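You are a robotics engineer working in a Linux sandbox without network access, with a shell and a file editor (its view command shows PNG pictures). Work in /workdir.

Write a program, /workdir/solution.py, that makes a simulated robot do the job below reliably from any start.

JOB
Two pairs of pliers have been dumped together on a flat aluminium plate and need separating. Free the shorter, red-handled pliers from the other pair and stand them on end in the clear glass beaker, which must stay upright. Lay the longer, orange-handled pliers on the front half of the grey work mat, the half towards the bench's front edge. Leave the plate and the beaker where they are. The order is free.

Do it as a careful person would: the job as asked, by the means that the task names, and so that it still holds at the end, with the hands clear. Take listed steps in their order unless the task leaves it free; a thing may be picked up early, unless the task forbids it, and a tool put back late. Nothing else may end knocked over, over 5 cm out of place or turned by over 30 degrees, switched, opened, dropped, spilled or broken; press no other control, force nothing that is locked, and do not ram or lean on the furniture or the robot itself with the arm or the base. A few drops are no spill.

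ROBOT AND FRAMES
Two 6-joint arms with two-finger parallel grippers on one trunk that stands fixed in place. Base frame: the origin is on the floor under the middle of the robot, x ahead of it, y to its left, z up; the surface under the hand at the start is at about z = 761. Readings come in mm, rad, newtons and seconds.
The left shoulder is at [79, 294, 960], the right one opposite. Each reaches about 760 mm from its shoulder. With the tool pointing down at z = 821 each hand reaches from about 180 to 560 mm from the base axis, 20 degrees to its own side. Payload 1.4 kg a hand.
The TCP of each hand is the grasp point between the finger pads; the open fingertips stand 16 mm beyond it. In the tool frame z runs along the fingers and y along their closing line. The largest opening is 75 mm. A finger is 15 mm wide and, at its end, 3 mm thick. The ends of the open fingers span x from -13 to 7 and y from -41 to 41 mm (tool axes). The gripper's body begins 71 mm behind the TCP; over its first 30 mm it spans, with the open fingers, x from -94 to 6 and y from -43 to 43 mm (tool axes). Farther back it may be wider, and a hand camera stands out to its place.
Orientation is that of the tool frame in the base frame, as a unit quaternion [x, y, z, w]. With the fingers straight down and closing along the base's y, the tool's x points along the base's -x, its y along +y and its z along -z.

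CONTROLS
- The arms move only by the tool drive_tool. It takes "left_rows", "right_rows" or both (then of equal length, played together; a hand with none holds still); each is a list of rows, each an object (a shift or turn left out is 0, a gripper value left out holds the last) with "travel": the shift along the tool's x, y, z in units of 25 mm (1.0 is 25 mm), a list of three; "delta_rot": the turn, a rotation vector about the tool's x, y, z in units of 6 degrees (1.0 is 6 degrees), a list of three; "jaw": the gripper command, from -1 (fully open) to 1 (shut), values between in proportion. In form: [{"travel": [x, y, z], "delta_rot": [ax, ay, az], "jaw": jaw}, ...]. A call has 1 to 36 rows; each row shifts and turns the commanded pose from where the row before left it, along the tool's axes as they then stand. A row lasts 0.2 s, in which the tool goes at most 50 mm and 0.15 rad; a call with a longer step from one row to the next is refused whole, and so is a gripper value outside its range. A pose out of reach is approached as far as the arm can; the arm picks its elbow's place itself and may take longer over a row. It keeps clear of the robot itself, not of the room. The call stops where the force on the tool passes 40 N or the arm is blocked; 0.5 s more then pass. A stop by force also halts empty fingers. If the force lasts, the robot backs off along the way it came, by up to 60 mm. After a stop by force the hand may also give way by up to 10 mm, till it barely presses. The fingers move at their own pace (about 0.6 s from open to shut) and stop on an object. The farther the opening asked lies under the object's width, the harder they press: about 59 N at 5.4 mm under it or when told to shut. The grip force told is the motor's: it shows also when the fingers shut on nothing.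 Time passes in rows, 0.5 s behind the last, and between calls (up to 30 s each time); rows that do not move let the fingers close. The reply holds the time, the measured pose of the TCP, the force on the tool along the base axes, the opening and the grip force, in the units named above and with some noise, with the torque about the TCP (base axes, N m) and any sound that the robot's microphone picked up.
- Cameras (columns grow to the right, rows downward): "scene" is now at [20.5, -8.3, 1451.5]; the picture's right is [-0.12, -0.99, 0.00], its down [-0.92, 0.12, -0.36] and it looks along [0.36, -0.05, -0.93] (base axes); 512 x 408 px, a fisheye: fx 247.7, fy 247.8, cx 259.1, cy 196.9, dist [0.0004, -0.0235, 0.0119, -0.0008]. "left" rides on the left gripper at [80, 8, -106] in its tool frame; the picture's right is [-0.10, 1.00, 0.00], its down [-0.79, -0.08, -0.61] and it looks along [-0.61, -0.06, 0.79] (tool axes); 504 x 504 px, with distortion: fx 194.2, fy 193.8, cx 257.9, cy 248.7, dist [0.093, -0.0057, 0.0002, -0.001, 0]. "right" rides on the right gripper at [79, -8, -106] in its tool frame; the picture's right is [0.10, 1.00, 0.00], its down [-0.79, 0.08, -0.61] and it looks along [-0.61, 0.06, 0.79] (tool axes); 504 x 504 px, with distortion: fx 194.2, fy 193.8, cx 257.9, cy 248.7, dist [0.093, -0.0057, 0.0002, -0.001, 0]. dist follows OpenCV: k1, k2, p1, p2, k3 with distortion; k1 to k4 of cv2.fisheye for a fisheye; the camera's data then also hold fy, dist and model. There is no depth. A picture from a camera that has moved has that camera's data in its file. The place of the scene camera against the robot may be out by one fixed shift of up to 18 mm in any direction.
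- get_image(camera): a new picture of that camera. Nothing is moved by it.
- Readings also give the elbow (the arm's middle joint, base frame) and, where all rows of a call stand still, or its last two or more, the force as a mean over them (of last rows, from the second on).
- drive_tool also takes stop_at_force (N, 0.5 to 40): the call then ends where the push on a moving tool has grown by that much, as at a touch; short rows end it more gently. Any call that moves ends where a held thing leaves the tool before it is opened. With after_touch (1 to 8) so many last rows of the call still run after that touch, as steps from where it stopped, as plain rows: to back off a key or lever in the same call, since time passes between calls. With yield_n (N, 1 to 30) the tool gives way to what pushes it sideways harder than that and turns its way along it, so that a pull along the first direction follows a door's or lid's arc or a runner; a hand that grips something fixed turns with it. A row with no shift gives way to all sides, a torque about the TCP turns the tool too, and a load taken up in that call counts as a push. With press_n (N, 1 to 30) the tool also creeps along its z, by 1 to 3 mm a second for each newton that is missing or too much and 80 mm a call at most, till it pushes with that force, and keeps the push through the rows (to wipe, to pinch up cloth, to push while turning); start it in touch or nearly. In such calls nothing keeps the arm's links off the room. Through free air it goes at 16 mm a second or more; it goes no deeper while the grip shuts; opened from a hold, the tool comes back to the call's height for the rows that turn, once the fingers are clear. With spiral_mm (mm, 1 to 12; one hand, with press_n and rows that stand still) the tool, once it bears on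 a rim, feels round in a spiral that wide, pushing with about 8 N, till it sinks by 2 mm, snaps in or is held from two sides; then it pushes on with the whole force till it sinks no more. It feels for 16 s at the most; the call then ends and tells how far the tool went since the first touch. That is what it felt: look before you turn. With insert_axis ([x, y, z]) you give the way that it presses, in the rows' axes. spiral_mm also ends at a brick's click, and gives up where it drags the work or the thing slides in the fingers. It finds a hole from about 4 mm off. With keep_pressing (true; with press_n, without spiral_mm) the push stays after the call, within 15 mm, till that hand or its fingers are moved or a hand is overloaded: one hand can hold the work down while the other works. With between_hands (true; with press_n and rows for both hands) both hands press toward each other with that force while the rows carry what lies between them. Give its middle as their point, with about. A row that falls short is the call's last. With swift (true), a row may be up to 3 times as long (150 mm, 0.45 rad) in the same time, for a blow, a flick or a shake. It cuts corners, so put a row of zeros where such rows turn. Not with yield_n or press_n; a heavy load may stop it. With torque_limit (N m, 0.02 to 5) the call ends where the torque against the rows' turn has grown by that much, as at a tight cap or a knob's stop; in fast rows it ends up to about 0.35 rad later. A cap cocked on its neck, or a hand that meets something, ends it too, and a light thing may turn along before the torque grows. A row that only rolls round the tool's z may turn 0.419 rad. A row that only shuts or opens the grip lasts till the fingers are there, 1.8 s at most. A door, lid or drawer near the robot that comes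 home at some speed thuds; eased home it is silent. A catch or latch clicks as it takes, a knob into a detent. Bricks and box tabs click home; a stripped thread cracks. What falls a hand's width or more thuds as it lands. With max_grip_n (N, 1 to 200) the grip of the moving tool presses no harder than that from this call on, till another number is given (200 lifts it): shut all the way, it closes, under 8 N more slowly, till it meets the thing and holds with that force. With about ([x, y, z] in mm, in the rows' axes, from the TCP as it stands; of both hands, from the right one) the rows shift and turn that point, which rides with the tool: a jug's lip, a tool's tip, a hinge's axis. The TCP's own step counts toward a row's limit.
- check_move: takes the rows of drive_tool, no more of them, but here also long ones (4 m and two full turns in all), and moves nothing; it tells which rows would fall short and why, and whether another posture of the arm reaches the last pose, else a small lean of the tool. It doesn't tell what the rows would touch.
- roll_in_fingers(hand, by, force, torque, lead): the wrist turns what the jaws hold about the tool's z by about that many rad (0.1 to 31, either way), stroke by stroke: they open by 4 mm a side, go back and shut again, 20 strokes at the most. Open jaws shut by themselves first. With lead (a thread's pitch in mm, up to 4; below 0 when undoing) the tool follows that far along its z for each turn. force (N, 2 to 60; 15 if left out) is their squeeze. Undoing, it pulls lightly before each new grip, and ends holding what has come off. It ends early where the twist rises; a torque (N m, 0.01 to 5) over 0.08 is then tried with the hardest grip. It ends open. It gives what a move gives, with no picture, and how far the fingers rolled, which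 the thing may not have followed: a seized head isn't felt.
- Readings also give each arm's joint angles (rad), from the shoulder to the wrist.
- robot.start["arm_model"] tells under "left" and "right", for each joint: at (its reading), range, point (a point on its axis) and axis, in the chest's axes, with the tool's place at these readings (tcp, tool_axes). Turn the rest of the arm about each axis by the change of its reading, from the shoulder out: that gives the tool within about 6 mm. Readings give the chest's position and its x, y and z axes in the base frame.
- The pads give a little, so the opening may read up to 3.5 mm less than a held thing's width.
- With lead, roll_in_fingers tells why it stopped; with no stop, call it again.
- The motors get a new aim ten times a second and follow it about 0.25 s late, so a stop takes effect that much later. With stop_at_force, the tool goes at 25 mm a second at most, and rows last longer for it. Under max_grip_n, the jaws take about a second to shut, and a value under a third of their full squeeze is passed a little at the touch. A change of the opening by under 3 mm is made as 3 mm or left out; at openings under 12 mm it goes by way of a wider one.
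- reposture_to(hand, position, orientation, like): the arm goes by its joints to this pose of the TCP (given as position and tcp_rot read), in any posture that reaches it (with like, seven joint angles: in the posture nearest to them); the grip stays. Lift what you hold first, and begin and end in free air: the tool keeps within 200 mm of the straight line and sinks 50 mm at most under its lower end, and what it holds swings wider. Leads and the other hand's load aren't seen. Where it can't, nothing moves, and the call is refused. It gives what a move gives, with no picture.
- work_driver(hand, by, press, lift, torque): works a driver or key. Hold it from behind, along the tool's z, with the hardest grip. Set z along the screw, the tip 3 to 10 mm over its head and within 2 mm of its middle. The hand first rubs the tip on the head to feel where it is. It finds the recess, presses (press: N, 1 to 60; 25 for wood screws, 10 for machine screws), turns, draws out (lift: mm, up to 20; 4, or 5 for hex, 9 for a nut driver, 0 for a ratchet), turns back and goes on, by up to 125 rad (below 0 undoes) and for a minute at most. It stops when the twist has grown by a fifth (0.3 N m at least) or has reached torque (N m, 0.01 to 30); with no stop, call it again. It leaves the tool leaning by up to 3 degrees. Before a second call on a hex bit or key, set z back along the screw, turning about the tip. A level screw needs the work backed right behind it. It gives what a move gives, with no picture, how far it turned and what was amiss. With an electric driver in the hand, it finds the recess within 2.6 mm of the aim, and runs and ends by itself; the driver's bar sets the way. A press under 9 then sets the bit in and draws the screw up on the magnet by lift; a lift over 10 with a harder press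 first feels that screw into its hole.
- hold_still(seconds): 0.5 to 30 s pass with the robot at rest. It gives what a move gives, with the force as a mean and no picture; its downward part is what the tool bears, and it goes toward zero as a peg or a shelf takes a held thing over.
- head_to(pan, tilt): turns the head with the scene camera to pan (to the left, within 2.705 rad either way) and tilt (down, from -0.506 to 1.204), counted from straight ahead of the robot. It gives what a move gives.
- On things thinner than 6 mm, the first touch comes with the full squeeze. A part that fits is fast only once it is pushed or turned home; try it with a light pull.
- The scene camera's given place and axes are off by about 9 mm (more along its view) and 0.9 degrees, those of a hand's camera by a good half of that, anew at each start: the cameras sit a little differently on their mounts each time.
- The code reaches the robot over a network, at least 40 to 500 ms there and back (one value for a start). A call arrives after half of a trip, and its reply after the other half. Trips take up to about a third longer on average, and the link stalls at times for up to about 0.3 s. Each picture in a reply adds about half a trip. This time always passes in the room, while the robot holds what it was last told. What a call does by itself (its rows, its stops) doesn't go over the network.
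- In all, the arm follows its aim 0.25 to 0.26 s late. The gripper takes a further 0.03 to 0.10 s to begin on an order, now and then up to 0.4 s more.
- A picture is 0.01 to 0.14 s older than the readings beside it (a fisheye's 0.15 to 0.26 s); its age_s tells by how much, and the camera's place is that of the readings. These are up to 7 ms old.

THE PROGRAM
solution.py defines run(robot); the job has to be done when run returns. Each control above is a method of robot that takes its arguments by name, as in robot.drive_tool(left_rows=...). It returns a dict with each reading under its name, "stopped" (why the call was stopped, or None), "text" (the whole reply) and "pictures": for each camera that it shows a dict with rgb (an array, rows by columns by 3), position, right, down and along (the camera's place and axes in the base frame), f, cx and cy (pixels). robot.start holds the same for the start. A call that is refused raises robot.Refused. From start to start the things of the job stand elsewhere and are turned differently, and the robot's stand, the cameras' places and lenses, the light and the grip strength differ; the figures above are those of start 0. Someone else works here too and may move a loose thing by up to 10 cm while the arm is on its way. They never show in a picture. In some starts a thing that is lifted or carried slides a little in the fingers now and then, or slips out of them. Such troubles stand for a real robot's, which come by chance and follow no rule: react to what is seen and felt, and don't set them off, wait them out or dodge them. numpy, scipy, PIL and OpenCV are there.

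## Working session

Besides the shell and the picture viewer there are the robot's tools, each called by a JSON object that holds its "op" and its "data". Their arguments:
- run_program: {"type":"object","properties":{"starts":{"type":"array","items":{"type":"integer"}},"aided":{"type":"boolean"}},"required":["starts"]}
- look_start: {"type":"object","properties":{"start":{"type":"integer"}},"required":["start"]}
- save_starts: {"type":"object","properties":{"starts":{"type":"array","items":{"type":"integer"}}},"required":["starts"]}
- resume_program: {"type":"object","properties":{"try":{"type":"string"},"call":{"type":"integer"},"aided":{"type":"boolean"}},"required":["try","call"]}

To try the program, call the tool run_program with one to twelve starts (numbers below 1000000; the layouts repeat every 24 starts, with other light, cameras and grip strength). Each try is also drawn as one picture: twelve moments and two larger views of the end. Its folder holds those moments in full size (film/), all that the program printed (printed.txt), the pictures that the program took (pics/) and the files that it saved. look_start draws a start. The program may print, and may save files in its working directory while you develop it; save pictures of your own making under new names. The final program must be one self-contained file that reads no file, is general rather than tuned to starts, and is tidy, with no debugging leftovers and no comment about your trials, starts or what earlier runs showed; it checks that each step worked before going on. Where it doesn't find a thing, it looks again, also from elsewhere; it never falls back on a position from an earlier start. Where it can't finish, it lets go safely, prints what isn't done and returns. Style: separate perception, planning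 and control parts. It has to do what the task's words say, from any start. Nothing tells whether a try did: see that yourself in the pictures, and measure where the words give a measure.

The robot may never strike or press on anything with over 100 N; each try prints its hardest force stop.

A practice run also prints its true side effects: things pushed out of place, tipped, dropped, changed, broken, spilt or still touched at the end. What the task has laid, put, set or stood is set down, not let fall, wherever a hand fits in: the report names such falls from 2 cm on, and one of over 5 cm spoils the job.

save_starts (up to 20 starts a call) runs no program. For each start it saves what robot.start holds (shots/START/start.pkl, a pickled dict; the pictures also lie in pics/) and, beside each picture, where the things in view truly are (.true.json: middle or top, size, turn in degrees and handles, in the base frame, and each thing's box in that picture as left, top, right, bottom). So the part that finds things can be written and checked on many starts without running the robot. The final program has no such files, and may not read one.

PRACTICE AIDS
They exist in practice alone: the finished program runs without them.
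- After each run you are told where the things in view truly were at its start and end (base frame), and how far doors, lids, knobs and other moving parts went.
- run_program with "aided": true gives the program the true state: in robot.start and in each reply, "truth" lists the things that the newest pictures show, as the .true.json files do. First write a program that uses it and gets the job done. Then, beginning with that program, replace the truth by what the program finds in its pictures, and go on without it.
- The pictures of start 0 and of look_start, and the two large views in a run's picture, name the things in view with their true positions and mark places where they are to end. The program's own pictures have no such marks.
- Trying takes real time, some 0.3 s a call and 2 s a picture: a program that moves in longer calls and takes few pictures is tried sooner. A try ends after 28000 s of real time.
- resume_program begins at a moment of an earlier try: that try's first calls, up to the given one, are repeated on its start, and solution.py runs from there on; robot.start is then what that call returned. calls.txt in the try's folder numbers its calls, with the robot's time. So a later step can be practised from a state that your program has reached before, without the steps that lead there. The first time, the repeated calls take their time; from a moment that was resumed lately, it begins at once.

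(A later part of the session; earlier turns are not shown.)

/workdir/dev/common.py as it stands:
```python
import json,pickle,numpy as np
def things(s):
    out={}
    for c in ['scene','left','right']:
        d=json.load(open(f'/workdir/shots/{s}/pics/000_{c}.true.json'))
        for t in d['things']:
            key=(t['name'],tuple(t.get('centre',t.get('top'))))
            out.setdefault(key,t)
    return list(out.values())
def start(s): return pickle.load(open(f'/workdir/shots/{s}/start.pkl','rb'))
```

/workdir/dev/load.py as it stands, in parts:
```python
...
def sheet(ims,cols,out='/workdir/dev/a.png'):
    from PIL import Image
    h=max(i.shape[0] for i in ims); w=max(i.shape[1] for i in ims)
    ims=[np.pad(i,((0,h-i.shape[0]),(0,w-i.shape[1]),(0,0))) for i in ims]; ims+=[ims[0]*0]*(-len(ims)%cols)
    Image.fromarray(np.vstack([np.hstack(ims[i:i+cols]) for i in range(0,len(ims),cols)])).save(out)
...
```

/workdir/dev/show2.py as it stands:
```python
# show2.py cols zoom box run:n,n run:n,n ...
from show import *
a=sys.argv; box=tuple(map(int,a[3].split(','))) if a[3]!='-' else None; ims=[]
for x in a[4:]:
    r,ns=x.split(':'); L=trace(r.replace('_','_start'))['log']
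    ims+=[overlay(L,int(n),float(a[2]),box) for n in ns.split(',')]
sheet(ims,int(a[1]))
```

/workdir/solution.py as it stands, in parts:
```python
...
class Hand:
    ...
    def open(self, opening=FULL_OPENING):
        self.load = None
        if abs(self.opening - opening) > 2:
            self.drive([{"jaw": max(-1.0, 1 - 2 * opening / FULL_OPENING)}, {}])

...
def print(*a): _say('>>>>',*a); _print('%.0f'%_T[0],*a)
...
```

```bash
cd /workdir; f(){ cut -c1-180 runs/$1/trace.txt | grep -v 'ground [0-9]\|sweep' | sed -n "$2"; echo; }; f 013_start2 '1,75p'; f 013_start4 '1,50p'
```

```text
  9.0 #3 SCENE plate [305.  124.9] rim [ 368.9 -231.6] stands False {'orange': [306, 165, 777, -90, 0, 80], 'red': [315, 165, 789, -91, 1, 93]}
  9.0 PICK red 1.01 ('left', 12, 1, 25, np.float64(-4.5))
 16.9   #4 tie d [-15.4  -6.3   6.2] offset [-15.4  -6.3   6.2] twist [ 1.1 -0.8  4.4]
 16.9   #4 near 94/94 [314.7 164.4 785.5] [-92.1  -2.    4.7] splay 0.2
 20.1   move to [309.  157.5 839.4] left [-0.6  1.8  0.5] 0.2deg lag [1.8 0.9 2.7]
 20.1   #5 tie d [-2.8  0.9 -0.4] offset [-18.2  -5.3   5.8] twist [ 1.5 -0.2  5. ]
 20.1   #5 near 94/94 [314.5 164.7 786.3] [-92.2  -2.1   6.8] splay 0.3
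 24.7   move to [308.3 157.8 817. ] left [ 0.1 -1.3 -0. ] 0.3deg lag [-1.   0.5  0.7]
 24.7   #6 tie d [ 0.2  2.2 -0.4] offset [-18.   -3.1   5.4] twist [1.8 0.4 4.9]
 24.7   #6 near 93/94 [314.2 165.2 786.7] [-92.2  -1.8   9.6] splay 0.3
 31.6   move to [307.4 158.3 802. ] left [ 0.6  0.9 -0.1] 0.2deg lag [-2.4  0.8 -2.5]
 31.6   #7 tie d [-0.7 -1.5  0.4] offset [-18.7  -4.6   5.9] twist [1.8 0.4 4.9]
 31.6   #7 near 93/94 [314.1 165.1 788. ] [-92.2  -3.4   8.9] splay 0.1
 38.3   move to [307.5 158.5 799.7] left [-0.3  0.1  0.6] 0.2deg lag [ 0.1  0.9 -0.9]
 40.8   shut 52.2 fingers 4 [-11.5   4.2   6.8]
 45.3   #8 held 53/65 change [ 0.7 -0.3  0.5] [ 0.8  2.8 -3.1] grip at [ 6.1 -0.4 12.5] splay 0.1
 45.3   #8 tie d [-0.1  1.9  1.3] offset [-18.7  -2.7   7.2] twist [ 1.7 -0.1  4.7]
 45.3 STAND 1.03 -68 1 dip 28
 56.1   #9 held 58/63 change [-0.6  0.3 -1.1] [ 0.6 -1.1 -3.2] grip at [ 7.  -1.5 13.4] splay 0.4
 56.1   #9 rim 32/48 [-4.2  6.3  6.9] [-0.   0.6 -1.5]
 56.1   #9 tie d [ 2.9 -9.9 -3.7] offset [-15.9 -12.5   3.5] twist [-0.8  1.2  0.7]
 60.8   move to [ 349.8 -181.4 1010.2] left [ 0.4 -0.1 -0. ] 0.3deg lag [ -1.3   5.1 -26.1]
 64.5   move to [ 349.8 -181.4  992.2] left [-0.4 -0.3  2. ] 0.4deg lag [ -2.7   6.2 -13. ]
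 64.5   #10 held 59/63 change [ 0.1 -0.3  0.6] [ 0.8  2.1 -1.3] grip at [ 6.4 -1.6 13. ] splay 0.4
 64.5   #10 rim 52/57 [-2.1 -1.8 -3.3] [-0.   3.3 -0.1]
 64.5   #10 tie d [-5.9  1.6  2.3] offset [-21.8 -11.    5.8] twist [-2.3  0.4  3.4]
 68.2   move to [ 365.5 -219.   990.1] left [-0.5 -1.1  1.9] 0.3deg lag [ -3.2   7.7 -15.5]
 71.3   move to [ 365.5 -219.   952.1] left [ 0.1 -1.4  1.8] 0.3deg lag [ -3.5   5.4 -10.3]
 71.3   #11 held 56/63 change [-0.   0.2 -0.4] [-0.8 -1.4 -2.5] grip at [ 6.7 -2.3 13.1] splay 0.6
 71.3   #11 rim 45/50 [-1.  -2.2  1.7] [-0.  0. -1.]
 71.3   #11 tie d [ 1.   0.6 -1.5] offset [-20.8 -10.4   4.3] twist [-2.5  1.3  3.7]
 73.5   move to [ 366.1 -218.6  924.8] left [-2.  -0.5  0.5] 0.2deg lag [ -3.4   5.2 -11. ]
 73.5   #12 held 55/63 change [-0.2 -0.5  1.7] [-0.6 -2.1 -0.2] grip at [ 7.4 -1.7 11.1] splay 0.6
 75.8   move to [ 366.3 -220.7  897.1] left [-1.9  0.5 -0.2] 0.3deg lag [ -3.5   5.6 -12. ]
 84.9   touch True lowest z 765.5 ypr [ -58.8   88.3 -171.1] lag [-1.3  3.2 -7.1]
 84.9   #13 held 48/63 change [ 0.3  0.3 -0.6] [ 0.6  2.2 -1.4] grip at [ 6.6 -2.5 11.9] splay 0.4
 89.6   move to [ 353.6 -165.7  907.9] left [ 0.9 -3.1 -1.4] 0.4deg lag [-0.3 -1.4 -6. ]
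 91.7   move to [ 354.5 -168.9  956.5] left [-0.5  1.8 -4.7] 0.1deg lag [ -0.8   0.4 -10.7]
103.0   standing 91 [ 368.9 -231.6]
103.0 #14 SCENE plate [304.5 124.1] rim [ 368.9 -231.6] stands True {'orange': [312, 165, 777, -92, 0, 94]}
103.0 PICK orange 0.84 ('left', 30, 1, 0, np.float64(0.0))
114.0   #15 tie d [ 3.3 -0.3  2.2] offset [-17.5 -10.7   6.5] twist [ 1.6 -0.2  4. ]
114.0   #15 near 88/94 [311.5 163.3 775.4] [-92.3  -0.9   0.6] splay 0.1
117.1   move to [310.2 131.  826.4] left [-0.7  1.4 -0.8] 0.2deg lag [1.9 0.8 2.2]
117.1   #16 tie d [-2.1  1.7  0.3] offset [-19.6  -9.    6.8] twist [3.2 0.5 4. ]
117.1   #16 near 83/94 [310.7 163.7 775.6] [-92.2  -1.3   1.6] splay 0.1
121.8   move to [309.2 131.5 803.8] left [ 0.8  0.4 -0.9] 0.3deg lag [2.8 1.5 0.7]
121.8   #17 tie d [ 0.7  1.4 -0.1] offset [-18.9  -7.6   6.7] twist [3.2 0.7 3.9]
121.8   #17 near 90/94 [310.5 165.  775. ] [-92.1  -1.4   1.3] splay 0.1
128.8   move to [309.1 132.8 788.3] left [-0.9  0.2  1.1] 0.3deg lag [0.1 2.6 8.6]
128.8   #18 tie d [-0.1  0.   0.4] offset [-18.9  -7.6   7.1] twist [3.6 0.7 3.8]
128.8   #18 near 85/94 [310.  164.5 774. ] [-92.1  -2.4   7.6] splay 0.2
135.5   move to [307.7 132.4 786.8] left [-0.8  0.4  6.4] 0.9deg lag [-2.9  5.5 19.4]
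135.5 >>>> Setback: the fingers do not get round the orange handles.
136.9   move to [308.6 130.8 789.7] left [-0.3  1.2  0.5] 0.9deg lag [-3.2  6.6 13.5]
139.6   move to [310.9 130.8 802.5] left [-1.4 -1.1 -6.3] 0.9deg lag [-3.6  2.1 -4.9]
141.2   move to [306.8 131.9 825.4] left [-0.  -1.1  0.1] 0.7deg lag [-3.6  1.1 -4.8]
143.3   move to [317.1 131.8 891.2] left [ 1.4 -1.4  1.1] 0.3deg lag [-2.2 -0.3 -3.7]
149.0   standing 91 [ 368.9 -231.6]
149.0 #19 SCENE plate [305.1 124. ] rim [ 368.9 -231.6] stands True {'orange': [312, 164, 777, -92, 0, 94]}
149.0 PICK orange 0.84 ('left', 30, 1, 0, np.float64(0.0))
160.2   #20 tie d [ 1.9 -2.7 -0.3] offset [-17.  -10.3   6.8] twist [ 1.6 -0.3  3.8]
160.2   #20 near 87/94 [311.9 163.3 775.2] [-92.   -0.8   0.3] splay 0.1
163.2   move to [310.7 130.9 826.2] left [-0.2  1.4  0.6] 0.1deg lag [3.4 1.2 3.9]
163.2   #21 tie d [-1.6  1.7  0.3] offset [-18.6  -8.6   7. ] twist [3.  0.3 3.8]
163.2   #21 near 85/94 [311.2 163.6 775.8] [-92.1  -1.2   0.9] splay 0.1
167.7   move to [309.9 131.3 804. ] left [-0.1  0.2 -1.3] 0.3deg lag [2.1 1.7 0.6]
167.7   #22 tie d [ 0.5  1.2 -0.4] offset [-18.1  -7.4   6.7] twist [3.1 0.7 3.7]
167.7   #22 near 89/94 [311.  164.8 775.2] [-91.9  -1.4   1.4] splay 0.0
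174.3   move to [309.7 132.5 788.5] left [ 0.7 -0.1  1.5] 0.1deg lag [ 7.7 -0.9 10. ]
174.3   #23 tie d [-0.4 -1.2  0.5] offset [-18.5  -8.6   7.2] twist [3.8 0.8 3.6]
174.3   #23 near 86/94 [310.2 164.  773.6] [-91.8  -2.5   9.2] splay 0.3
181.4   move to [307.8 132.  786.4] left [ 0.2 -0.2  7.7] 0.3deg lag [ 9.7 -3.2 20.7]
181.4 >>>> Setback: the fingers do not get round the orange handles.
182.9   move to [310.4 129.1 790.3] left [-0.6  1.3  0.3] 1.5deg lag [ 9.1 -1.9 13.3]

  9.0 #3 SCENE plate [362.3  15.4] rim [ 408.1 -271.8] stands False {'orange': [365, 55, 777, -89, 0, 82], 'red': [373, 56, 789, -91, 0, 94]}
  9.0 PICK red 0.87 ('left', 4, 1, 30, np.float64(-5.0))
 17.4   #4 tie d [-7.7 -9.9 -1.9] offset [-7.7 -9.9 -1.9] twist [-0.9 -1.5  1.7]
 17.4   #4 near 94/94 [370.8  55.1 789. ] [-91.5  -2.4   4.4] splay 0.1
 21.0   move to [364.9  57.6 842.8] left [-0.6 -0.9 -1.5] 0.3deg lag [ 0.2 -1.2  0.7]
 21.0   #5 tie d [-0.8 -1.  -0.6] offset [ -8.5 -11.   -2.5] twist [-1.1 -1.3  2.1]
 21.0   #5 near 93/94 [370.9  55.6 790.2] [-91.7  -3.1   8.5] splay 0.1
 23.8   move to [364.2  58.3 820.5] left [-0.2  0.7 -0.2] 0.3deg lag [ 0.2 -1.9  4.3]
 23.8   #6 tie d [ 0.3  0.4 -0.3] offset [ -8.2 -10.6  -2.8] twist [-1. -1.  2.]
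 23.8   #6 near 93/94 [370.8  56.2 790.1] [-91.7  -3.6   9. ] splay 0.0
 25.6   move to [364.   58.9 805.4] left [-0.9  1.1  0.1] 0.3deg lag [-0.4 -2.2  4.8]
 25.6   #7 tie d [ 0.   0.4 -0.3] offset [ -8.2 -10.2  -3.1] twist [-0.9 -0.9  2.1]
 25.6   #7 near 93/94 [370.9  56.5 789.3] [-92.1  -4.4   8.9] splay 0.1
 31.0   move to [364.2  59.5 800.6] left [-1.1  0.5 -2.1] 0.4deg lag [ 0.7  1.  -2.7]
 33.0   shut 54.4 fingers 4 [ 3.  -0.8 -7.3]
 35.9   !! drive_tool stopped in row 7 (left hand): the held thing left the tool; the commanded pose is now the measured one | []
 35.9 >>>> Setback: the red pliers have slipped out of the fingers.
 42.1 #8 SCENE plate [362.6  15. ] rim [ 408.2 -272. ] stands False {'orange': [369, 55, 777, -92, 0, 83], 'red': [354, 61, 788, -84, -1, 92]}
 42.1 PICK red 0.28 ('left', -6, 1, 25, np.float64(-9.0))
 51.9   #9 tie d [0.7 1.4 1.6] offset [-7.5 -8.8 -1.5] twist [-1.2 -1.1  1.8]
 51.9   #9 near 88/94 [354.4  59.9 786.2] [-86.   -3.1  -2.2] splay -0.5
 58.4   move to [345.1  70.4 840. ] left [-0.3 -0.6 -0.5] 2.9deg lag [-2.3  0.1 -1.8]
 58.4   #10 tie d [-0.3 -0.8 -0.3] offset [-7.7 -9.5 -1.8] twist [-0.8 -1.1  1.8]
 58.4   #10 near 88/94 [354.2  59.9 785.5] [-86.4  -5.8  -8.2] splay -0.2
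 62.2   move to [346.3  71.3 816.6] left [ 0.2 -0.5 -0.5] 0.5deg lag [-1.6  0.1  0.6]
 62.2   #11 tie d [ 0.  -0.6  0.5] offset [ -7.7 -10.2  -1.3] twist [-0.6 -0.8  1.8]
 62.2   #11 near 85/89 [354.2  60.5 785.1] [-86.5  -7.3 -10.9] splay 0.1
 67.7   move to [346.9  72.2 801.2] left [-1.  -0.7  1.6] 0.6deg lag [-3.9 -3.4 11.3]
 67.7   #12 tie d [-0.5 -0.4  1. ] offset [ -8.2 -10.6  -0.2] twist [ 0.  -0.8  2.2]
 67.7   #12 near 80/84 [353.3  60.8 785.5] [-86.4  -7.9 -13.8] splay 0.0
 73.2   move to [346.7  72.7 797.8] left [ 0.2 -0.8  6.7] 0.7deg lag [-3.  -9.3 19.7]
 73.2 >>>> Setback: the fingers do not get round the red handles.
 73.2   move to [346.   69.4 804.5] left [1.  2.5 0. ] 3.5deg lag [-3.  -9.3 19.7]
 75.5   move to [347.6  68.6 817. ] left [ 1.5  3.8 -3.9] 1.8deg lag [-3.6  2.3 -5. ]
 76.8   move to [345.   67.2 839.4] left [ 3.  -3.   3.1] 1.2deg lag [-0.6 -0.7 -1.9]
 78.8   move to [346.1  71.7 905.9] left [-2.3  0.5 -1.1] 0.1deg lag [-2.9 -0.2 -3. ]
 84.3 #13 SCENE plate [362.6  15.4] rim [ 408.2 -271.9] stands False {'orange': [369, 56, 777, -92, 0, 83], 'red': [355, 60, 789, -86, -3, 92]}
 84.3 PICK red 0.28 ('left', 12, 1, 25, np.float64(9.0))
 92.8   #14 tie d [-0.   1.2 -1.5] offset [-8.3 -9.4 -1.7] twist [-0.9 -1.4  1.9]
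 92.8   #14 near 89/94 [354.1  59.8 789.7] [-86.3  -0.1  -2.2] splay -1.1
 99.6   move to [364.   52.9 843.4] left [-2.1 -0.4 -1.4] 4.7deg lag [-1.1 -0.3  0.7]
 99.6   #15 tie d [ 0.6  0.8 -0.3] offset [-7.7 -8.6 -2. ] twist [-1.  -1.1  1.8]
 99.6   #15 near 88/94 [354.1  60.  789.2] [-86.2  -0.2  -3.8] splay -1.1
105.9   move to [364.3  53.2 819.7] left [-0.4  0.4 -1.3] 4.7deg lag [ 1.1 -0.5  0.6]
105.9   #16 tie d [-1.4 -1.1  0.3] offset [-9.1 -9.7 -1.7] twist [-0.3 -1.2  2.3]
105.9   #16 near 87/94 [353.9  60.1 785.1] [-86.7  -3.6 -14.6] splay -0.3
110.1   move to [366.   53.9 799. ] left [-0.3  0.2  0.1] 0.9deg lag [-2.   0.5  1.9]
110.1   #17 plate FAILED 26/95
110.1   #17 tie d [-1.2 -0.9  2.2] offset [-10.3 -10.6   0.5] twist [ 1.9 -0.5  3.3]
110.1   #17 near 77/80 [351.9  59.5 784.4] [-86.6  -4.2 -17.4] splay 0.2
```

```bash
cd /workdir && f(){ cut -c1-170 runs/$1/trace.txt | grep -v 'ground [0-9]\|sweep\|tie d' | sed -n "$2"; echo; }; f 013_start7 '1,200p' | grep -v 'move to' ; f 013_start1 '1,200p' | grep -v 'move to'
```

```text
  8.7 #3 SCENE plate [309.3  26.5] rim [ 258.5 -196.2] stands False {'orange': [311, 66, 777, -90, 0, 82], 'red': [319, 67, 789, -92, 0, 94]}
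  8.7 PICK red 0.82 ('left', 4, 1, 30, np.float64(-5.0))
 16.6   #4 near 94/94 [318.8  66.5 788.4] [-92.4  -2.    3.4] splay 0.2
 18.9   #5 near 93/94 [318.5  66.8 790.1] [-92.4  -2.9   8.6] splay 0.1
 24.2   #6 near 93/94 [318.4  67.  790.4] [-92.5  -3.7   8.4] splay 0.1
 26.9   #7 near 93/94 [318.5  67.3 789.9] [-92.8  -4.2   8.6] splay 0.1
 29.8   shut 54.1 fingers 4 [  0.9   0.7 -12.5]
 34.1   !! drive_tool stopped in row 6 (left hand): the held thing left the tool; the commanded pose is now the measured one | []
 34.1 >>>> Setback: the red pliers have slipped out of the fingers.
 39.8 #8 SCENE plate [309.6  26.5] rim [ 258.6 -196.1] stands False {'orange': [314, 66, 777, -92, 0, 67], 'red': [310, 85, 789, -97, 0, 94]}
 39.8 PICK red 1.02 ('left', 12, 1, 25, np.float64(4.0))
 50.4   #9 near 94/94 [309.5  83.8 790.9] [-96.7  -1.   -3.1] splay 0.0
 52.8   #10 near 94/94 [309.4  83.8 792. ] [-96.6  -1.5  -5.1] splay -0.0
 56.1   #11 near 92/94 [309.4  83.8 791.7] [-96.6  -2.5  -2.8] splay -0.0
 61.2   #12 near 92/94 [309.2  83.9 792. ] [-96.5  -2.    1.1] splay -0.0
 66.2   shut 53.1 fingers 5 [  0.9   0.7 -12.5]
 70.9   !! drive_tool stopped in row 6 (left hand): the held thing left the tool; the commanded pose is now the measured one | []
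 70.9 >>>> Setback: the red pliers have slipped out of the fingers.
 76.4 #13 SCENE plate [309.6  26.2] rim [ 258.6 -196.4] stands False {'orange': [314, 68, 777, -92, 0, 66], 'red': [311, 98, 789, -97, 0, 94]}
 76.4 PICK red 1.02 ('left', 12, 1, 25, np.float64(4.0))
 85.9   #14 near 94/94 [310.8  98.8 789.8] [-97.3  -2.1   0.4] splay 0.1
 88.1   #15 near 91/94 [310.6  98.8 790.7] [-97.2  -2.9  -1.2] splay 0.0
 93.2   #16 near 94/94 [311.5  99.1 791. ] [-97.2  -3.6  -2.4] splay -0.0
 95.6   #17 near 91/94 [310.9  98.9 790.5] [-97.2  -3.6   2.1] splay 0.1
100.4   shut 53.6 fingers 5 [  0.9   0.7 -12.5]
104.4   #18 held 63/65 change [ 0.2  0.3 -0.5] [-2.5  1.5 -2.2] grip at [ 6.2 -0.6 13.2] splay 0.2
104.4 STAND 1.04 -98 1 dip 26
114.9   #19 held 61/64 change [-0.4 -0.1  1.2] [ 0.2  0.6 -2.5] grip at [ 6.4 -1.  12. ] splay 0.3
114.9   #19 rim FAILED 27/45 [-2.5 -7.8  9.7] [0.  0.5 0.6]
114.9 >>>> Setback: the beaker is not where it was.
124.3 #20 SCENE plate [309.6  26.6] rim [ 258.4 -195.9] stands False {'orange': [315, 67, 777, -92, 0, 94]}
124.3 STAND 1.03 -90 1 dip 27
136.8   #21 held 61/64 change [-0.4  0.3 -2. ] [ 0.7  1.  -2.5] grip at [ 6.6 -1.9 14.1] splay 0.1
136.8   #21 rim 29/39 [-1.1 -7.1 12.5] [-0.   0.4 -1.4]
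142.5   #22 held 60/65 change [-0.1 -0.3  1.3] [-0.3 -1.1 -3.3] grip at [ 6.9 -2.3 12.5] splay 0.0
142.5   #22 rim 48/53 [ 3.5 -1.8  1.3] [-0.   0.6 -2.8]
147.7   #23 held 60/64 change [-0.1  0.2 -0.3] [-0.3 -0.8 -0.6] grip at [ 7.3 -2.6 12.7] splay 0.1
147.7   #23 rim 44/51 [-0.5 -2.1  1. ] [ 0.  -0.1 -0.3]
149.4   #24 held 60/64 change [ 0.1 -0.1  0.2] [ 0.  -0.  -0.7] grip at [ 7.2 -2.7 12.4] splay 0.1
158.3   touch True lowest z 763.6 ypr [ -82.    89.2 -171.5] lag [-1.9  1.9 -5.9]
158.3   #25 held 56/64 change [-0.1 -0.1  0.8] [-0.2 -0.6 -1.3] grip at [ 7.5 -2.8 11.4] splay 0.2
174.8   standing 65 [ 259.3 -197.6]
174.8 #26 SCENE plate [309.5  26.5] rim [ 259.3 -197.6] stands True {'orange': [314, 67, 777, -92, 0, 94]}
174.8 PICK orange 0.75 ('right', 30, 1, 0, np.float64(0.0))
188.8   #27 near 92/94 [314.1  65.8 775.7] [-92.5  -0.8  -0. ] splay 0.1
195.1   #28 near 89/94 [314.   66.8 775.6] [-92.5  -1.3  -0.1] splay 0.1
200.6   #29 near 91/94 [313.9  66.7 776.1] [-92.6  -1.5   0.1] splay 0.1
204.9   #30 near 86/94 [313.6  66.3 776.5] [-92.6  -1.5   0.6] splay 0.1
215.4   touch True tips z 770.0 lag [ 0.2  2.2 25.4]
216.9   shut 54.7 fingers 1 [ 2.4 -2.3 -5.7]
220.9   #31 held 71/73 change [-1.8 -0.2 -1.3] [-0.   0.   0.9] grip at [33.3  0.4 10.2] splay 0.1
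220.9 LAY 0.75 (array([492. ,  59. , 775.7]), array([112.,   0., -15.]))
230.3   #32 held 69/74 change [0.2 0.6 2.1] [-0.1  0.8 -0.3] grip at [32.9 -0.2  8.6] splay 0.0
232.1   #33 held 68/74 change [-0.4 -0.1 -0.8] [-0.   0.4 -0.4] grip at [33.2 -0.1  9.6] splay 0.0
235.1   #34 held 62/73 change [0.4 0.2 0.6] [-0.1 -0.3 -0.4] grip at [32.9 -0.3  8.8] splay 0.1
245.3   touch True lowest z 770.2 ypr [111.9  -1.3 -15.4] lag [-8.6 -5.1  5.7]
245.3   #35 held 60/74 change [ 0.2 -0.1  0.4] [-0.3 -0.3  0.8] grip at [32.8  0.   8.2] splay -0.0
263.6   standing 57 [ 259.6 -197.7]
263.6 #36 SCENE plate [309.7  26.4] rim [ 259.6 -197.7] stands True {'orange': [513, 18, 769, 111, 0, 94]}

  8.3 #3 SCENE plate [423.8  23.1] rim [ 326.1 -179.6] stands False {'orange': [425, 63, 777, -89, 0, 68], 'red': [434, 64, 789, -91, 1, 94]}
  8.3 PICK red 1.00 ('left', 12, 1, 25, np.float64(-5.0))
 16.9   #4 near 94/94 [432.6  62.6 787.6] [-91.6  -1.7   4.5] splay 0.2
 20.6   #5 near 93/94 [432.8  62.7 789.1] [-91.6  -2.5   7.6] splay 0.1
 23.5   #6 near 93/94 [432.5  63.  790.1] [-91.7  -2.6   8.6] splay 0.1
 26.2   #7 near 93/94 [432.3  63.4 790.2] [-91.9  -3.9   9. ] splay -0.0
 32.1   shut 53.2 fingers 4 [-5.6 -1.3  1. ]
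 36.3   #8 held 60/64 change [0.8 0.5 2.2] [ 2.6  2.6 -4.9] grip at [ 5.8 -1.6  9.7] splay -0.0
 36.3 STAND 1.04 -90 1 dip 28
 47.1   #9 held 58/63 change [-0.3 -0.6  1.8] [ 1.1  0.7 -1.8] grip at [ 5.9 -1.4  8. ] splay -0.1
 47.1   #9 rim 32/47 [-14.7   4.8  -0.1] [0.  0.7 2.8]
 53.3   #10 held 59/63 change [0.1 0.1 0.2] [-0.4  0.3  0.3] grip at [ 5.8 -1.4  7.8] splay -0.1
 53.3   #10 rim 48/53 [10.4  7.6  2.3] [-0.1  2.8 -3.5]
 59.4   #11 held 59/64 change [ 0.  -0.4  0.1] [ 0.2 -1.3 -1.4] grip at [ 6.  -1.2  7.5] splay -0.2
 59.4   #11 rim 42/50 [ 0.4 -2.6 -0.9] [ 0.  -0.4 -0.6]
 61.2   #12 held 58/64 change [-0.1  0.   0.3] [-0.2  0.2 -0.4] grip at [ 6.  -1.3  7.3] splay -0.2
 71.3   touch True lowest z 763.3 ypr [ -60.    88.6 -149.7] lag [-1.6  3.9 -3.5]
 71.3   #13 held 58/64 change [ 0.1  0.1 -0.4] [0.1 0.1 0.1] grip at [ 5.9 -1.3  7.7] splay -0.1
 86.0   standing 62 [ 327.7 -182.5]
 86.0 #14 SCENE plate [423.8  23.1] rim [ 327.7 -182.5] stands True {'orange': [429, 64, 777, -91, 0, 94]}
 86.0 PICK orange 0.74 ('left', 30, 1, 12, np.float64(0.0))
 97.2   #15 near 92/94 [427.7  62.6 775.8] [-90.8  -0.7  -0.6] splay 0.1
 99.8   #16 near FAILED 40/94 [435.2  63.4 775.7] [-96.7  -0.2  -1. ] splay 0.3
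 99.8 >>>> Setback: the orange pliers are not where they were.
109.5   standing 67 [ 327.7 -182.6]
109.5 #17 SCENE plate [424.   23.2] rim [ 327.7 -182.6] stands True {'orange': [413, 65, 777, -85, 12, 94]}
109.5 PICK orange 0.30 ('left', 82, -1, 0, np.float64(0.0))
122.6   #18 near 72/72 [412.   65.5 779. ] [-85.8  -2.1  -1.5] splay 11.8
128.8   #19 near 67/69 [412.5  67.7 779.6] [-85.8  -2.2  -0.1] splay 11.7
131.6   #20 near 66/68 [411.9  67.6 781.1] [-85.7  -1.1   0.9] splay 11.5
137.3   #21 near 57/60 [411.5  66.6 783.3] [-85.4   0.3   0.7] splay 11.2
145.6   touch False tips z 771.5 lag [-0.3 -0.6 12.2]
147.5   shut 49.8 fingers 5 [-5.5 -1.3  0.9]
164.1   standing 59 [ 327.5 -182. ]
164.1 #22 SCENE plate [423.5  23.4] rim [ 327.5 -182. ] stands True {'orange': [415, 59, 777, -85, 0, 94]}
164.1 PICK orange 0.57 ('left', 50, -1, 0, np.float64(0.0))
178.0   #23 near 89/94 [413.8  60.1 775. ] [-85.8  -2.6   0. ] splay 0.1
181.4   #24 near 78/80 [413.2  62.1 775.8] [-85.7  -4.    1.2] splay 0.2
185.1   #25 near 77/80 [413.1  62.1 775.6] [-85.7  -3.8   1.5] splay 0.3
188.6   #26 near 75/80 [413.1  60.9 776.1] [-85.8  -2.6   0.9] splay 0.2
202.2   touch True tips z 771.9 lag [-4.   7.  25.6]
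203.8   shut 53.0 fingers 5 [-5.5 -1.3  0.9]
207.9   #27 held 58/66 change [1.3 0.  2. ] [-0.8  1.1  0.7] grip at [45.3  0.5  8.9] splay -0.0
207.9 LAY 0.55 (array([563.2, 220. , 775.7]), array([ 92.,  -0., -15.]))
220.5   #28 held 57/63 change [-7.3  0.5  3.1] [ 0.4 -2.7 -2.1] grip at [52.9 -0.5  3.3] splay -0.1
223.2   #29 held 59/60 change [-1.   0.1  0.6] [ 0.  -0.2 -1. ] grip at [53.8 -0.6  2.5] splay -0.2
225.4   #30 held 52/60 change [0.4 0.1 0.9] [ 0.1  0.8 -0.5] grip at [53.5 -0.9  2.3] splay -0.3
235.2   touch True lowest z 780.2 ypr [ 92.2   0.8 -15.3] lag [-8.1  2.2 12.4]
235.2   #31 held 51/60 change [ 0.5  0.1 -0.2] [-0.1 -0.9 -0.4] grip at [53.  -0.9  1.7] splay -0.5
249.5   standing 54 [ 328.1 -182.8]
249.5 #32 SCENE plate [423.8  22.5] rim [ 328.1 -182.8] stands True {'orange': [569, 192, 769, 91, 0, 88]}
```

```bash
cd /workdir/dev && python show2.py 4 2.4 170,130,340,290 013_2:7,17,18,23 013_4:7 013_7:7,12,17
```

```text
(no output)
```

View /workdir/dev/a.png

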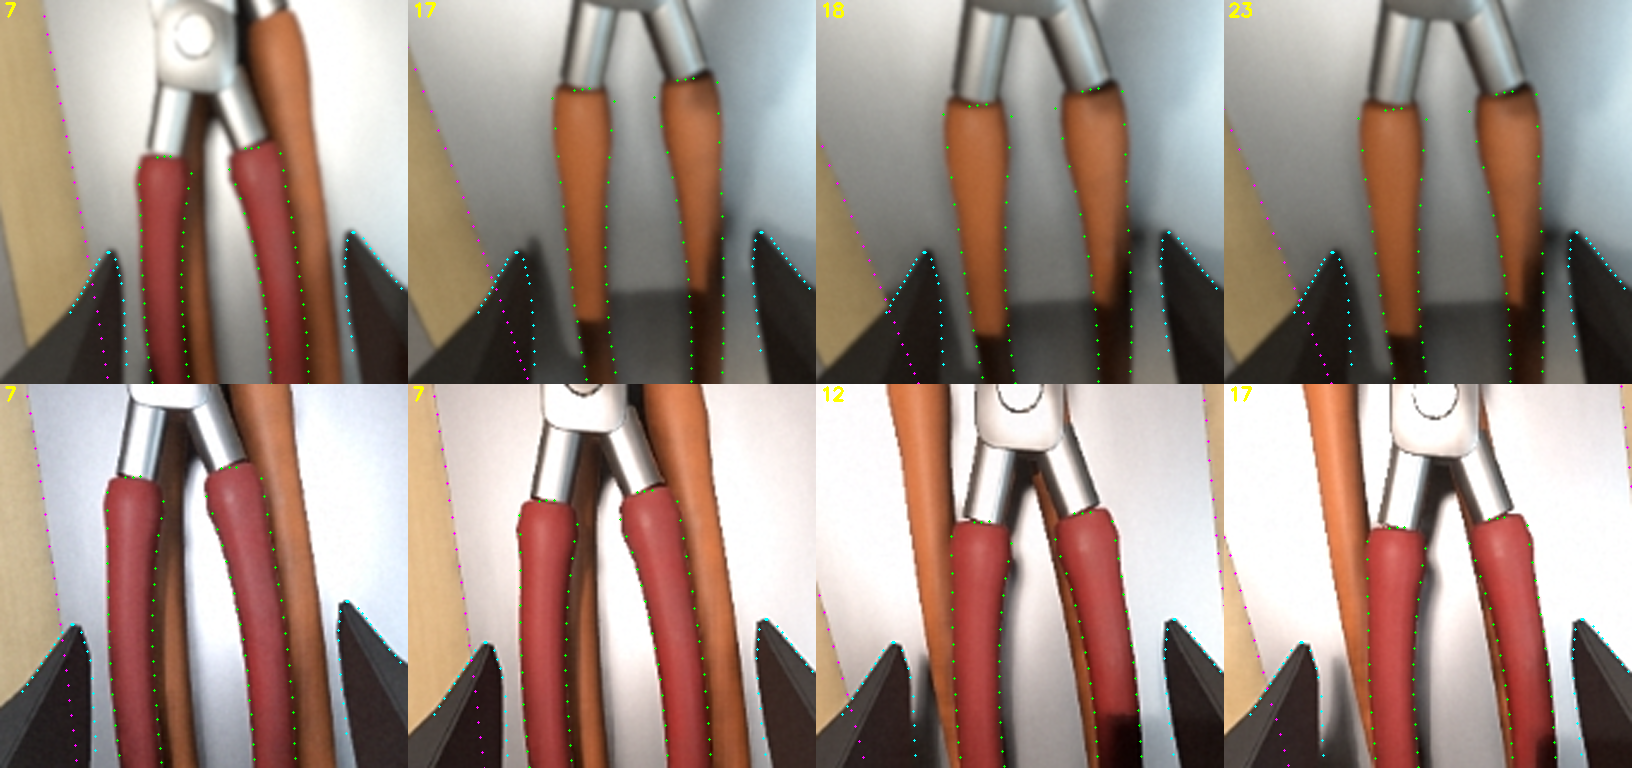

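```bash
cd /workdir && sed -n 1,32p runs/013_start7/calls.txt | tr '\n' ';'; cat > dev/exp_lift.py <<'E'
import numpy as np, pickle
from scipy.spatial.transform import Rotation
def run(robot):
    out=open('exp.txt','w'); log=[]
    def tr(r):
        t=r.get('truth'); t=t['things'] if isinstance(t,dict) else t
        return {x['name'][:6]:(x['centre'],x.get('tilt'),x.get('yaw')) for x in t or [] if 'pliers' in x['name'] and 'centre' in x}
    def say(tag,r):
        p=robot.get_image(camera='left'); log.append(p['pictures']['left'])
        print('%.1f'%r['time'],tag,r['left_position'],'F',r['left_wrist_force'],'w',r['left_gripper_width'],r['left_gripper_force'],r['stopped'],tr(p),file=out,flush=True); return r
    r=say('start',robot.drive_tool(left_rows=[{}]))
    R=Rotation.from_quat(r['left_tcp_rot']).as_matrix()
    say('shut',robot.drive_tool(left_rows=[{'jaw':1.0},{},{}]))
    for i in range(10):
        say('up',robot.drive_tool(left_rows=[{'travel':(R.T@[0,0,6/25]).tolist()}]*2))
    for i in range(2): say('wait',robot.hold_still(seconds=5))
    pickle.dump(log,open('log.pkl','wb'))
E
cp dev/exp_lift.py solution.py
```

```text
1 3.9 s drive_tool;2 7.5 s drive_tool;3 8.7 s head_to;4 8.9 s get_image;5 16.6 s drive_tool;6 16.8 s get_image;7 18.9 s drive_tool;8 19.1 s get_image;9 20.6 s drive_tool;10 21.6 s drive_tool;11 22.4 s drive_tool;12 23.3 s drive_tool;13 24.2 s drive_tool;14 24.4 s get_image;15 25.9 s drive_tool;16 26.9 s drive_tool;17 27.0 s get_image;18 28.3 s drive_tool;19 29.8 s drive_tool;20 31.9 s drive_tool;21 34.1 s drive_tool;22 38.6 s drive_tool;23 39.8 s head_to;24 40.0 s get_image;25 45.8 s drive_tool;26 50.4 s drive_tool;27 50.6 s get_image;28 52.8 s drive_tool;29 52.9 s get_image;30 54.3 s drive_tool;31 55.2 s drive_tool;32 56.1 s drive_tool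;
```

{"op": "resume_program", "data": {"try": "013_start7", "call": 18, "aided": true}}

```text
start 7: the program ran to its end; ended at 57 s after 28 calls; force stops 0; side effects: none; picture: runs/014_start7/film.png
truly, at the start (base frame, mm): pliers middle [320.0, 35.0, 789.0], turned -91.0 degrees; beaker top [271.0, -194.0, 765.0], turned -42.0 degrees; water pump pliers middle [320.0, 29.0, 777.0], turned -90.0 degrees; grey work mat top [530.0, 165.0, 762.0], turned -90.0 degrees; lab beaker middle [270.0, -193.0, 808.0], turned -42.0 degrees; big fan flashlight button middle [490.0, 188.0, 910.0], slid to -0.0 (shut 0.0, open 1.0); aluminium cooling plate middle [320.0, 30.0, 765.0], turned -90.0 degrees; big fan flashlight middle [523.0, 178.0, 882.0], turned 73.0 degrees; nail brush middle [460.0, -185.0, 778.0], turned -85.0 degrees; cotton swab middle [495.0, -95.0, 764.0], turned -10.0 degrees; big fan flashlight tail cap middle [524.0, 178.0, 772.0], turned 73.0 degrees; solder spool middle [491.0, -296.0, 782.0], turned -60.0 degrees; cotton swab middle [546.0, -172.0, 763.0], turned -3.0 degrees; cotton swab middle [542.0, -194.0, 763.0], turned 4.0 degrees; led board middle [550.0, -85.0, 764.0], turned -90.0 degrees; fine tweezers arm middle [584.0, -104.0, 765.0], turned to -0.0 degrees (shut 0.0, open 2.0)
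truly, at the end (base frame, mm): pliers middle [307.0, 46.0, 791.0], turned -95.0 degrees; beaker top [271.0, -194.0, 765.0], turned -42.0 degrees; water pump pliers middle [323.0, 28.0, 777.0], turned -92.0 degrees; grey work mat top [530.0, 165.0, 762.0], turned -90.0 degrees; aluminium cooling plate middle [320.0, 30.0, 765.0], turned -90.0 degrees; big fan flashlight cooling fan middle [487.0, 189.0, 940.0], turned to -0.0 degrees (shut 0.0, open 360.0); big fan flashlight button middle [490.0, 188.0, 910.0], slid to -0.0 (shut 0.0, open 1.0); big fan flashlight middle [523.0, 178.0, 882.0], turned 73.0 degrees; big fan flashlight tail cap middle [524.0, 178.0, 772.0], turned 73.0 degrees; cotton swab middle [495.0, -95.0, 764.0], turned -10.0 degrees; lab beaker middle [270.0, -193.0, 808.0], turned -42.0 degrees; led board middle [550.0, -85.0, 764.0], turned -90.0 degrees; nail brush middle [460.0, -185.0, 778.0], turned -85.0 degrees; fine tweezers arm middle [584.0, -104.0, 765.0], turned to -0.0 degrees (shut 0.0, open 2.0); fine tweezers middle [593.0, -99.0, 763.0], turned 28.0 degrees; solder spool middle [491.0, -296.0, 782.0], turned -60.0 degrees
truly, parts that move: big fan flashlight button slides from 0 (shut) to 1 (open) mm: -0 at the start, -0 to -0 on the way, -0 at the end; fine tweezers arm turns from 0 (shut) to 2 (open) degrees: -0 at the start, -0 to -0 on the way, -0 at the end; solder station heat dial turns from -120 (shut) to 120 (open) degrees: -120 at the start, -120 to -120 on the way, -120 at the end; big fan flashlight cooling fan turns from 0 (shut) to 360 (open) degrees: -0 at the start, -0 to -0 on the way, -0 at the end
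```

```bash
cd /workdir && cat runs/014_start7/exp.txt | cut -c1-230; cd dev; python - <<'E'
from load import *
L=pickle.load(open('../runs/014_start7/log.pkl','rb'))
sheet([cv2.resize(np.array(p['rgb'])[40:330,140:380],None,fx=1.3,fy=1.3) for p in L[:10]],5)
E
```

```text
29.2 start [320.9, 68.3, 802.1] F [-0.2, -0.2, 1.8] w 75.0 0.1 None {'pliers': ([320.0, 35.0, 789.0], 8, -91.0), 'water ': ([320.0, 29.0, 777.0], 1, -90.0)}
30.9 shut [319.2, 68.6, 801.4] F [-2.0, 0.0, 1.2] w 54.2 55.6 None {'pliers': ([314.0, 32.0, 792.0], 2, -88.0), 'water ': ([323.0, 28.0, 777.0], 1, -92.0)}
32.3 up [314.1, 72.2, 803.0] F [1.6, -1.4, -5.4] w 54.2 56.1 None {'pliers': ([308.0, 36.0, 792.0], 3, -88.0), 'water ': ([323.0, 28.0, 777.0], 1, -92.0)}
33.6 up [311.7, 73.8, 813.0] F [-0.1, -0.6, -7.0] w 54.2 55.7 None {'pliers': ([306.0, 38.0, 802.0], 3, -88.0), 'water ': ([323.0, 28.0, 777.0], 1, -92.0)}
35.0 up [312.3, 73.6, 824.4] F [1.9, -0.8, -5.9] w 54.2 55.6 None {'pliers': ([306.0, 38.0, 813.0], 4, -88.0), 'water ': ([323.0, 28.0, 777.0], 1, -92.0)}
36.3 up [312.4, 74.3, 837.0] F [-0.7, -1.0, -4.0] w 54.2 56.3 None {'pliers': ([306.0, 38.0, 826.0], 3, -88.0), 'water ': ([323.0, 28.0, 777.0], 1, -92.0)}
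37.7 up [313.2, 74.3, 848.5] F [-1.2, 0.5, -5.1] w 54.2 55.9 None {'pliers': ([307.0, 38.0, 837.0], 4, -88.0), 'water ': ([323.0, 28.0, 777.0], 1, -92.0)}
39.0 up [313.9, 73.8, 860.6] F [0.2, -0.9, -3.6] w 54.2 56.0 None {'pliers': ([308.0, 38.0, 849.0], 4, -88.0), 'water ': ([323.0, 28.0, 777.0], 1, -92.0)}
40.4 up [313.3, 74.1, 871.9] F [0.9, -1.4, -4.6] w 54.2 56.3 None {'pliers': ([307.0, 38.0, 860.0], 4, -88.0), 'water ': ([323.0, 28.0, 777.0], 1, -92.0)}
41.7 up [314.5, 73.9, 883.1] F [0.1, -1.2, -5.3] w 54.2 55.8 None {'pliers': ([309.0, 37.0, 871.0], 3, -88.0), 'water ': ([323.0, 28.0, 777.0], 1, -92.0)}
43.0 up [314.3, 74.2, 895.0] F [0.1, -0.6, -4.6] w 54.2 55.6 None {'pliers': ([308.0, 38.0, 883.0], 4, -88.0), 'water ': ([323.0, 28.0, 777.0], 1, -92.0)}
44.4 up [321.4, 70.6, 916.2] F [0.7, -2.1, -2.8] w 0.0 24.4 stopped in row 2 (left hand): the held thing left the tool; the commanded pose is now the measured one {'pliers': ([307.0, 46.0, 791.0], 7, -95.0), 'water ': ([323.0, 28.
50.4 wait [320.9, 70.4, 915.8] F [0.1, -0.4, 0.1] w 0.0 40.7 None {'pliers': ([307.0, 46.0, 791.0], 7, -95.0), 'water ': ([323.0, 28.0, 777.0], 1, -92.0)}
56.3 wait [320.9, 70.4, 915.9] F [0.4, 0.0, -0.5] w 0.0 40.4 None {'pliers': ([307.0, 46.0, 791.0], 7, -95.0), 'water ': ([323.0, 28.0, 777.0], 1, -92.0)}
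```

View /workdir/dev/a.png

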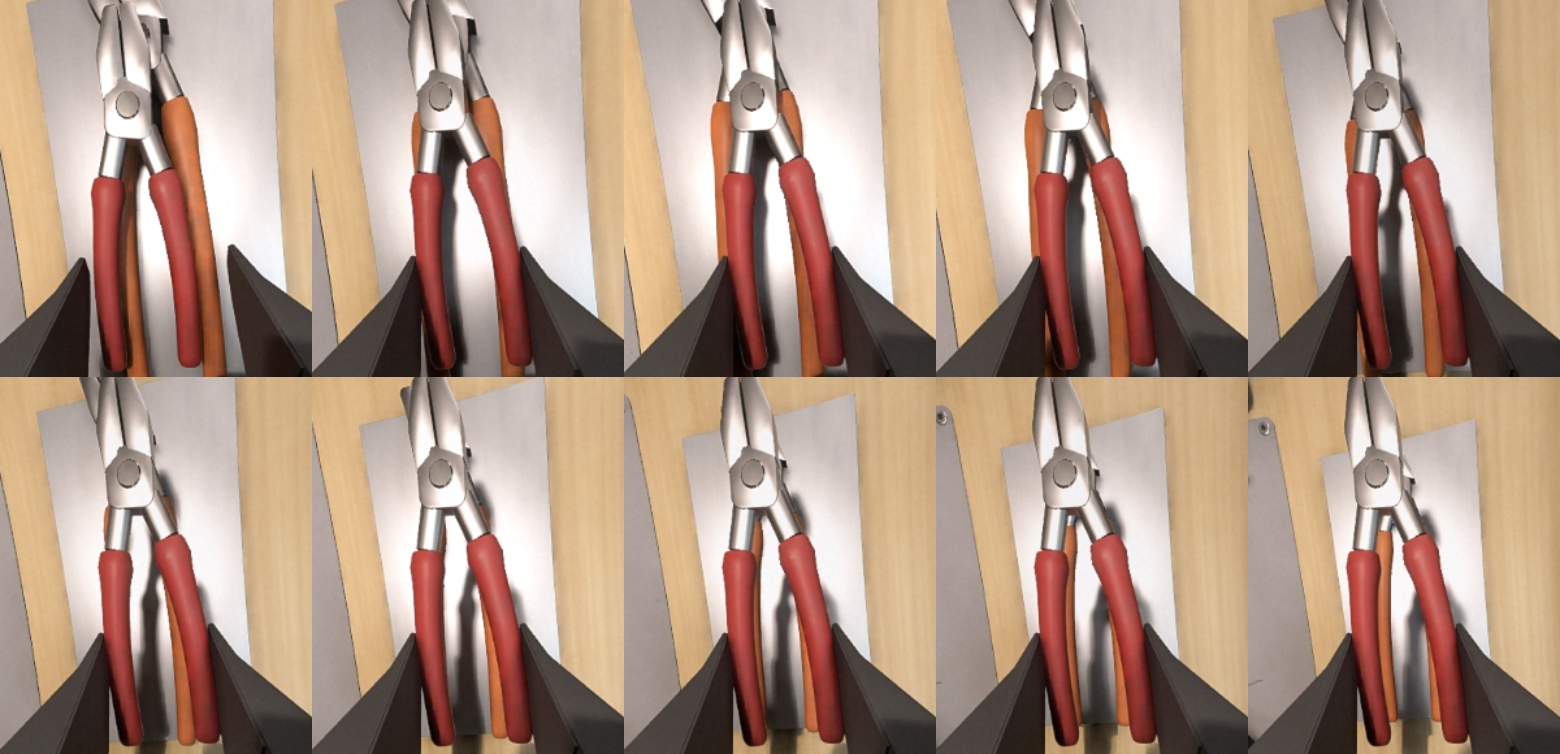

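```bash
cd /workdir
cd dev && python show2.py 4 1.25 110,0,420,300 013_7:19,21,22,23 013_1:9,10,27,28 013_2:9,10 013_4:8,12
```

```text
(no output)
```

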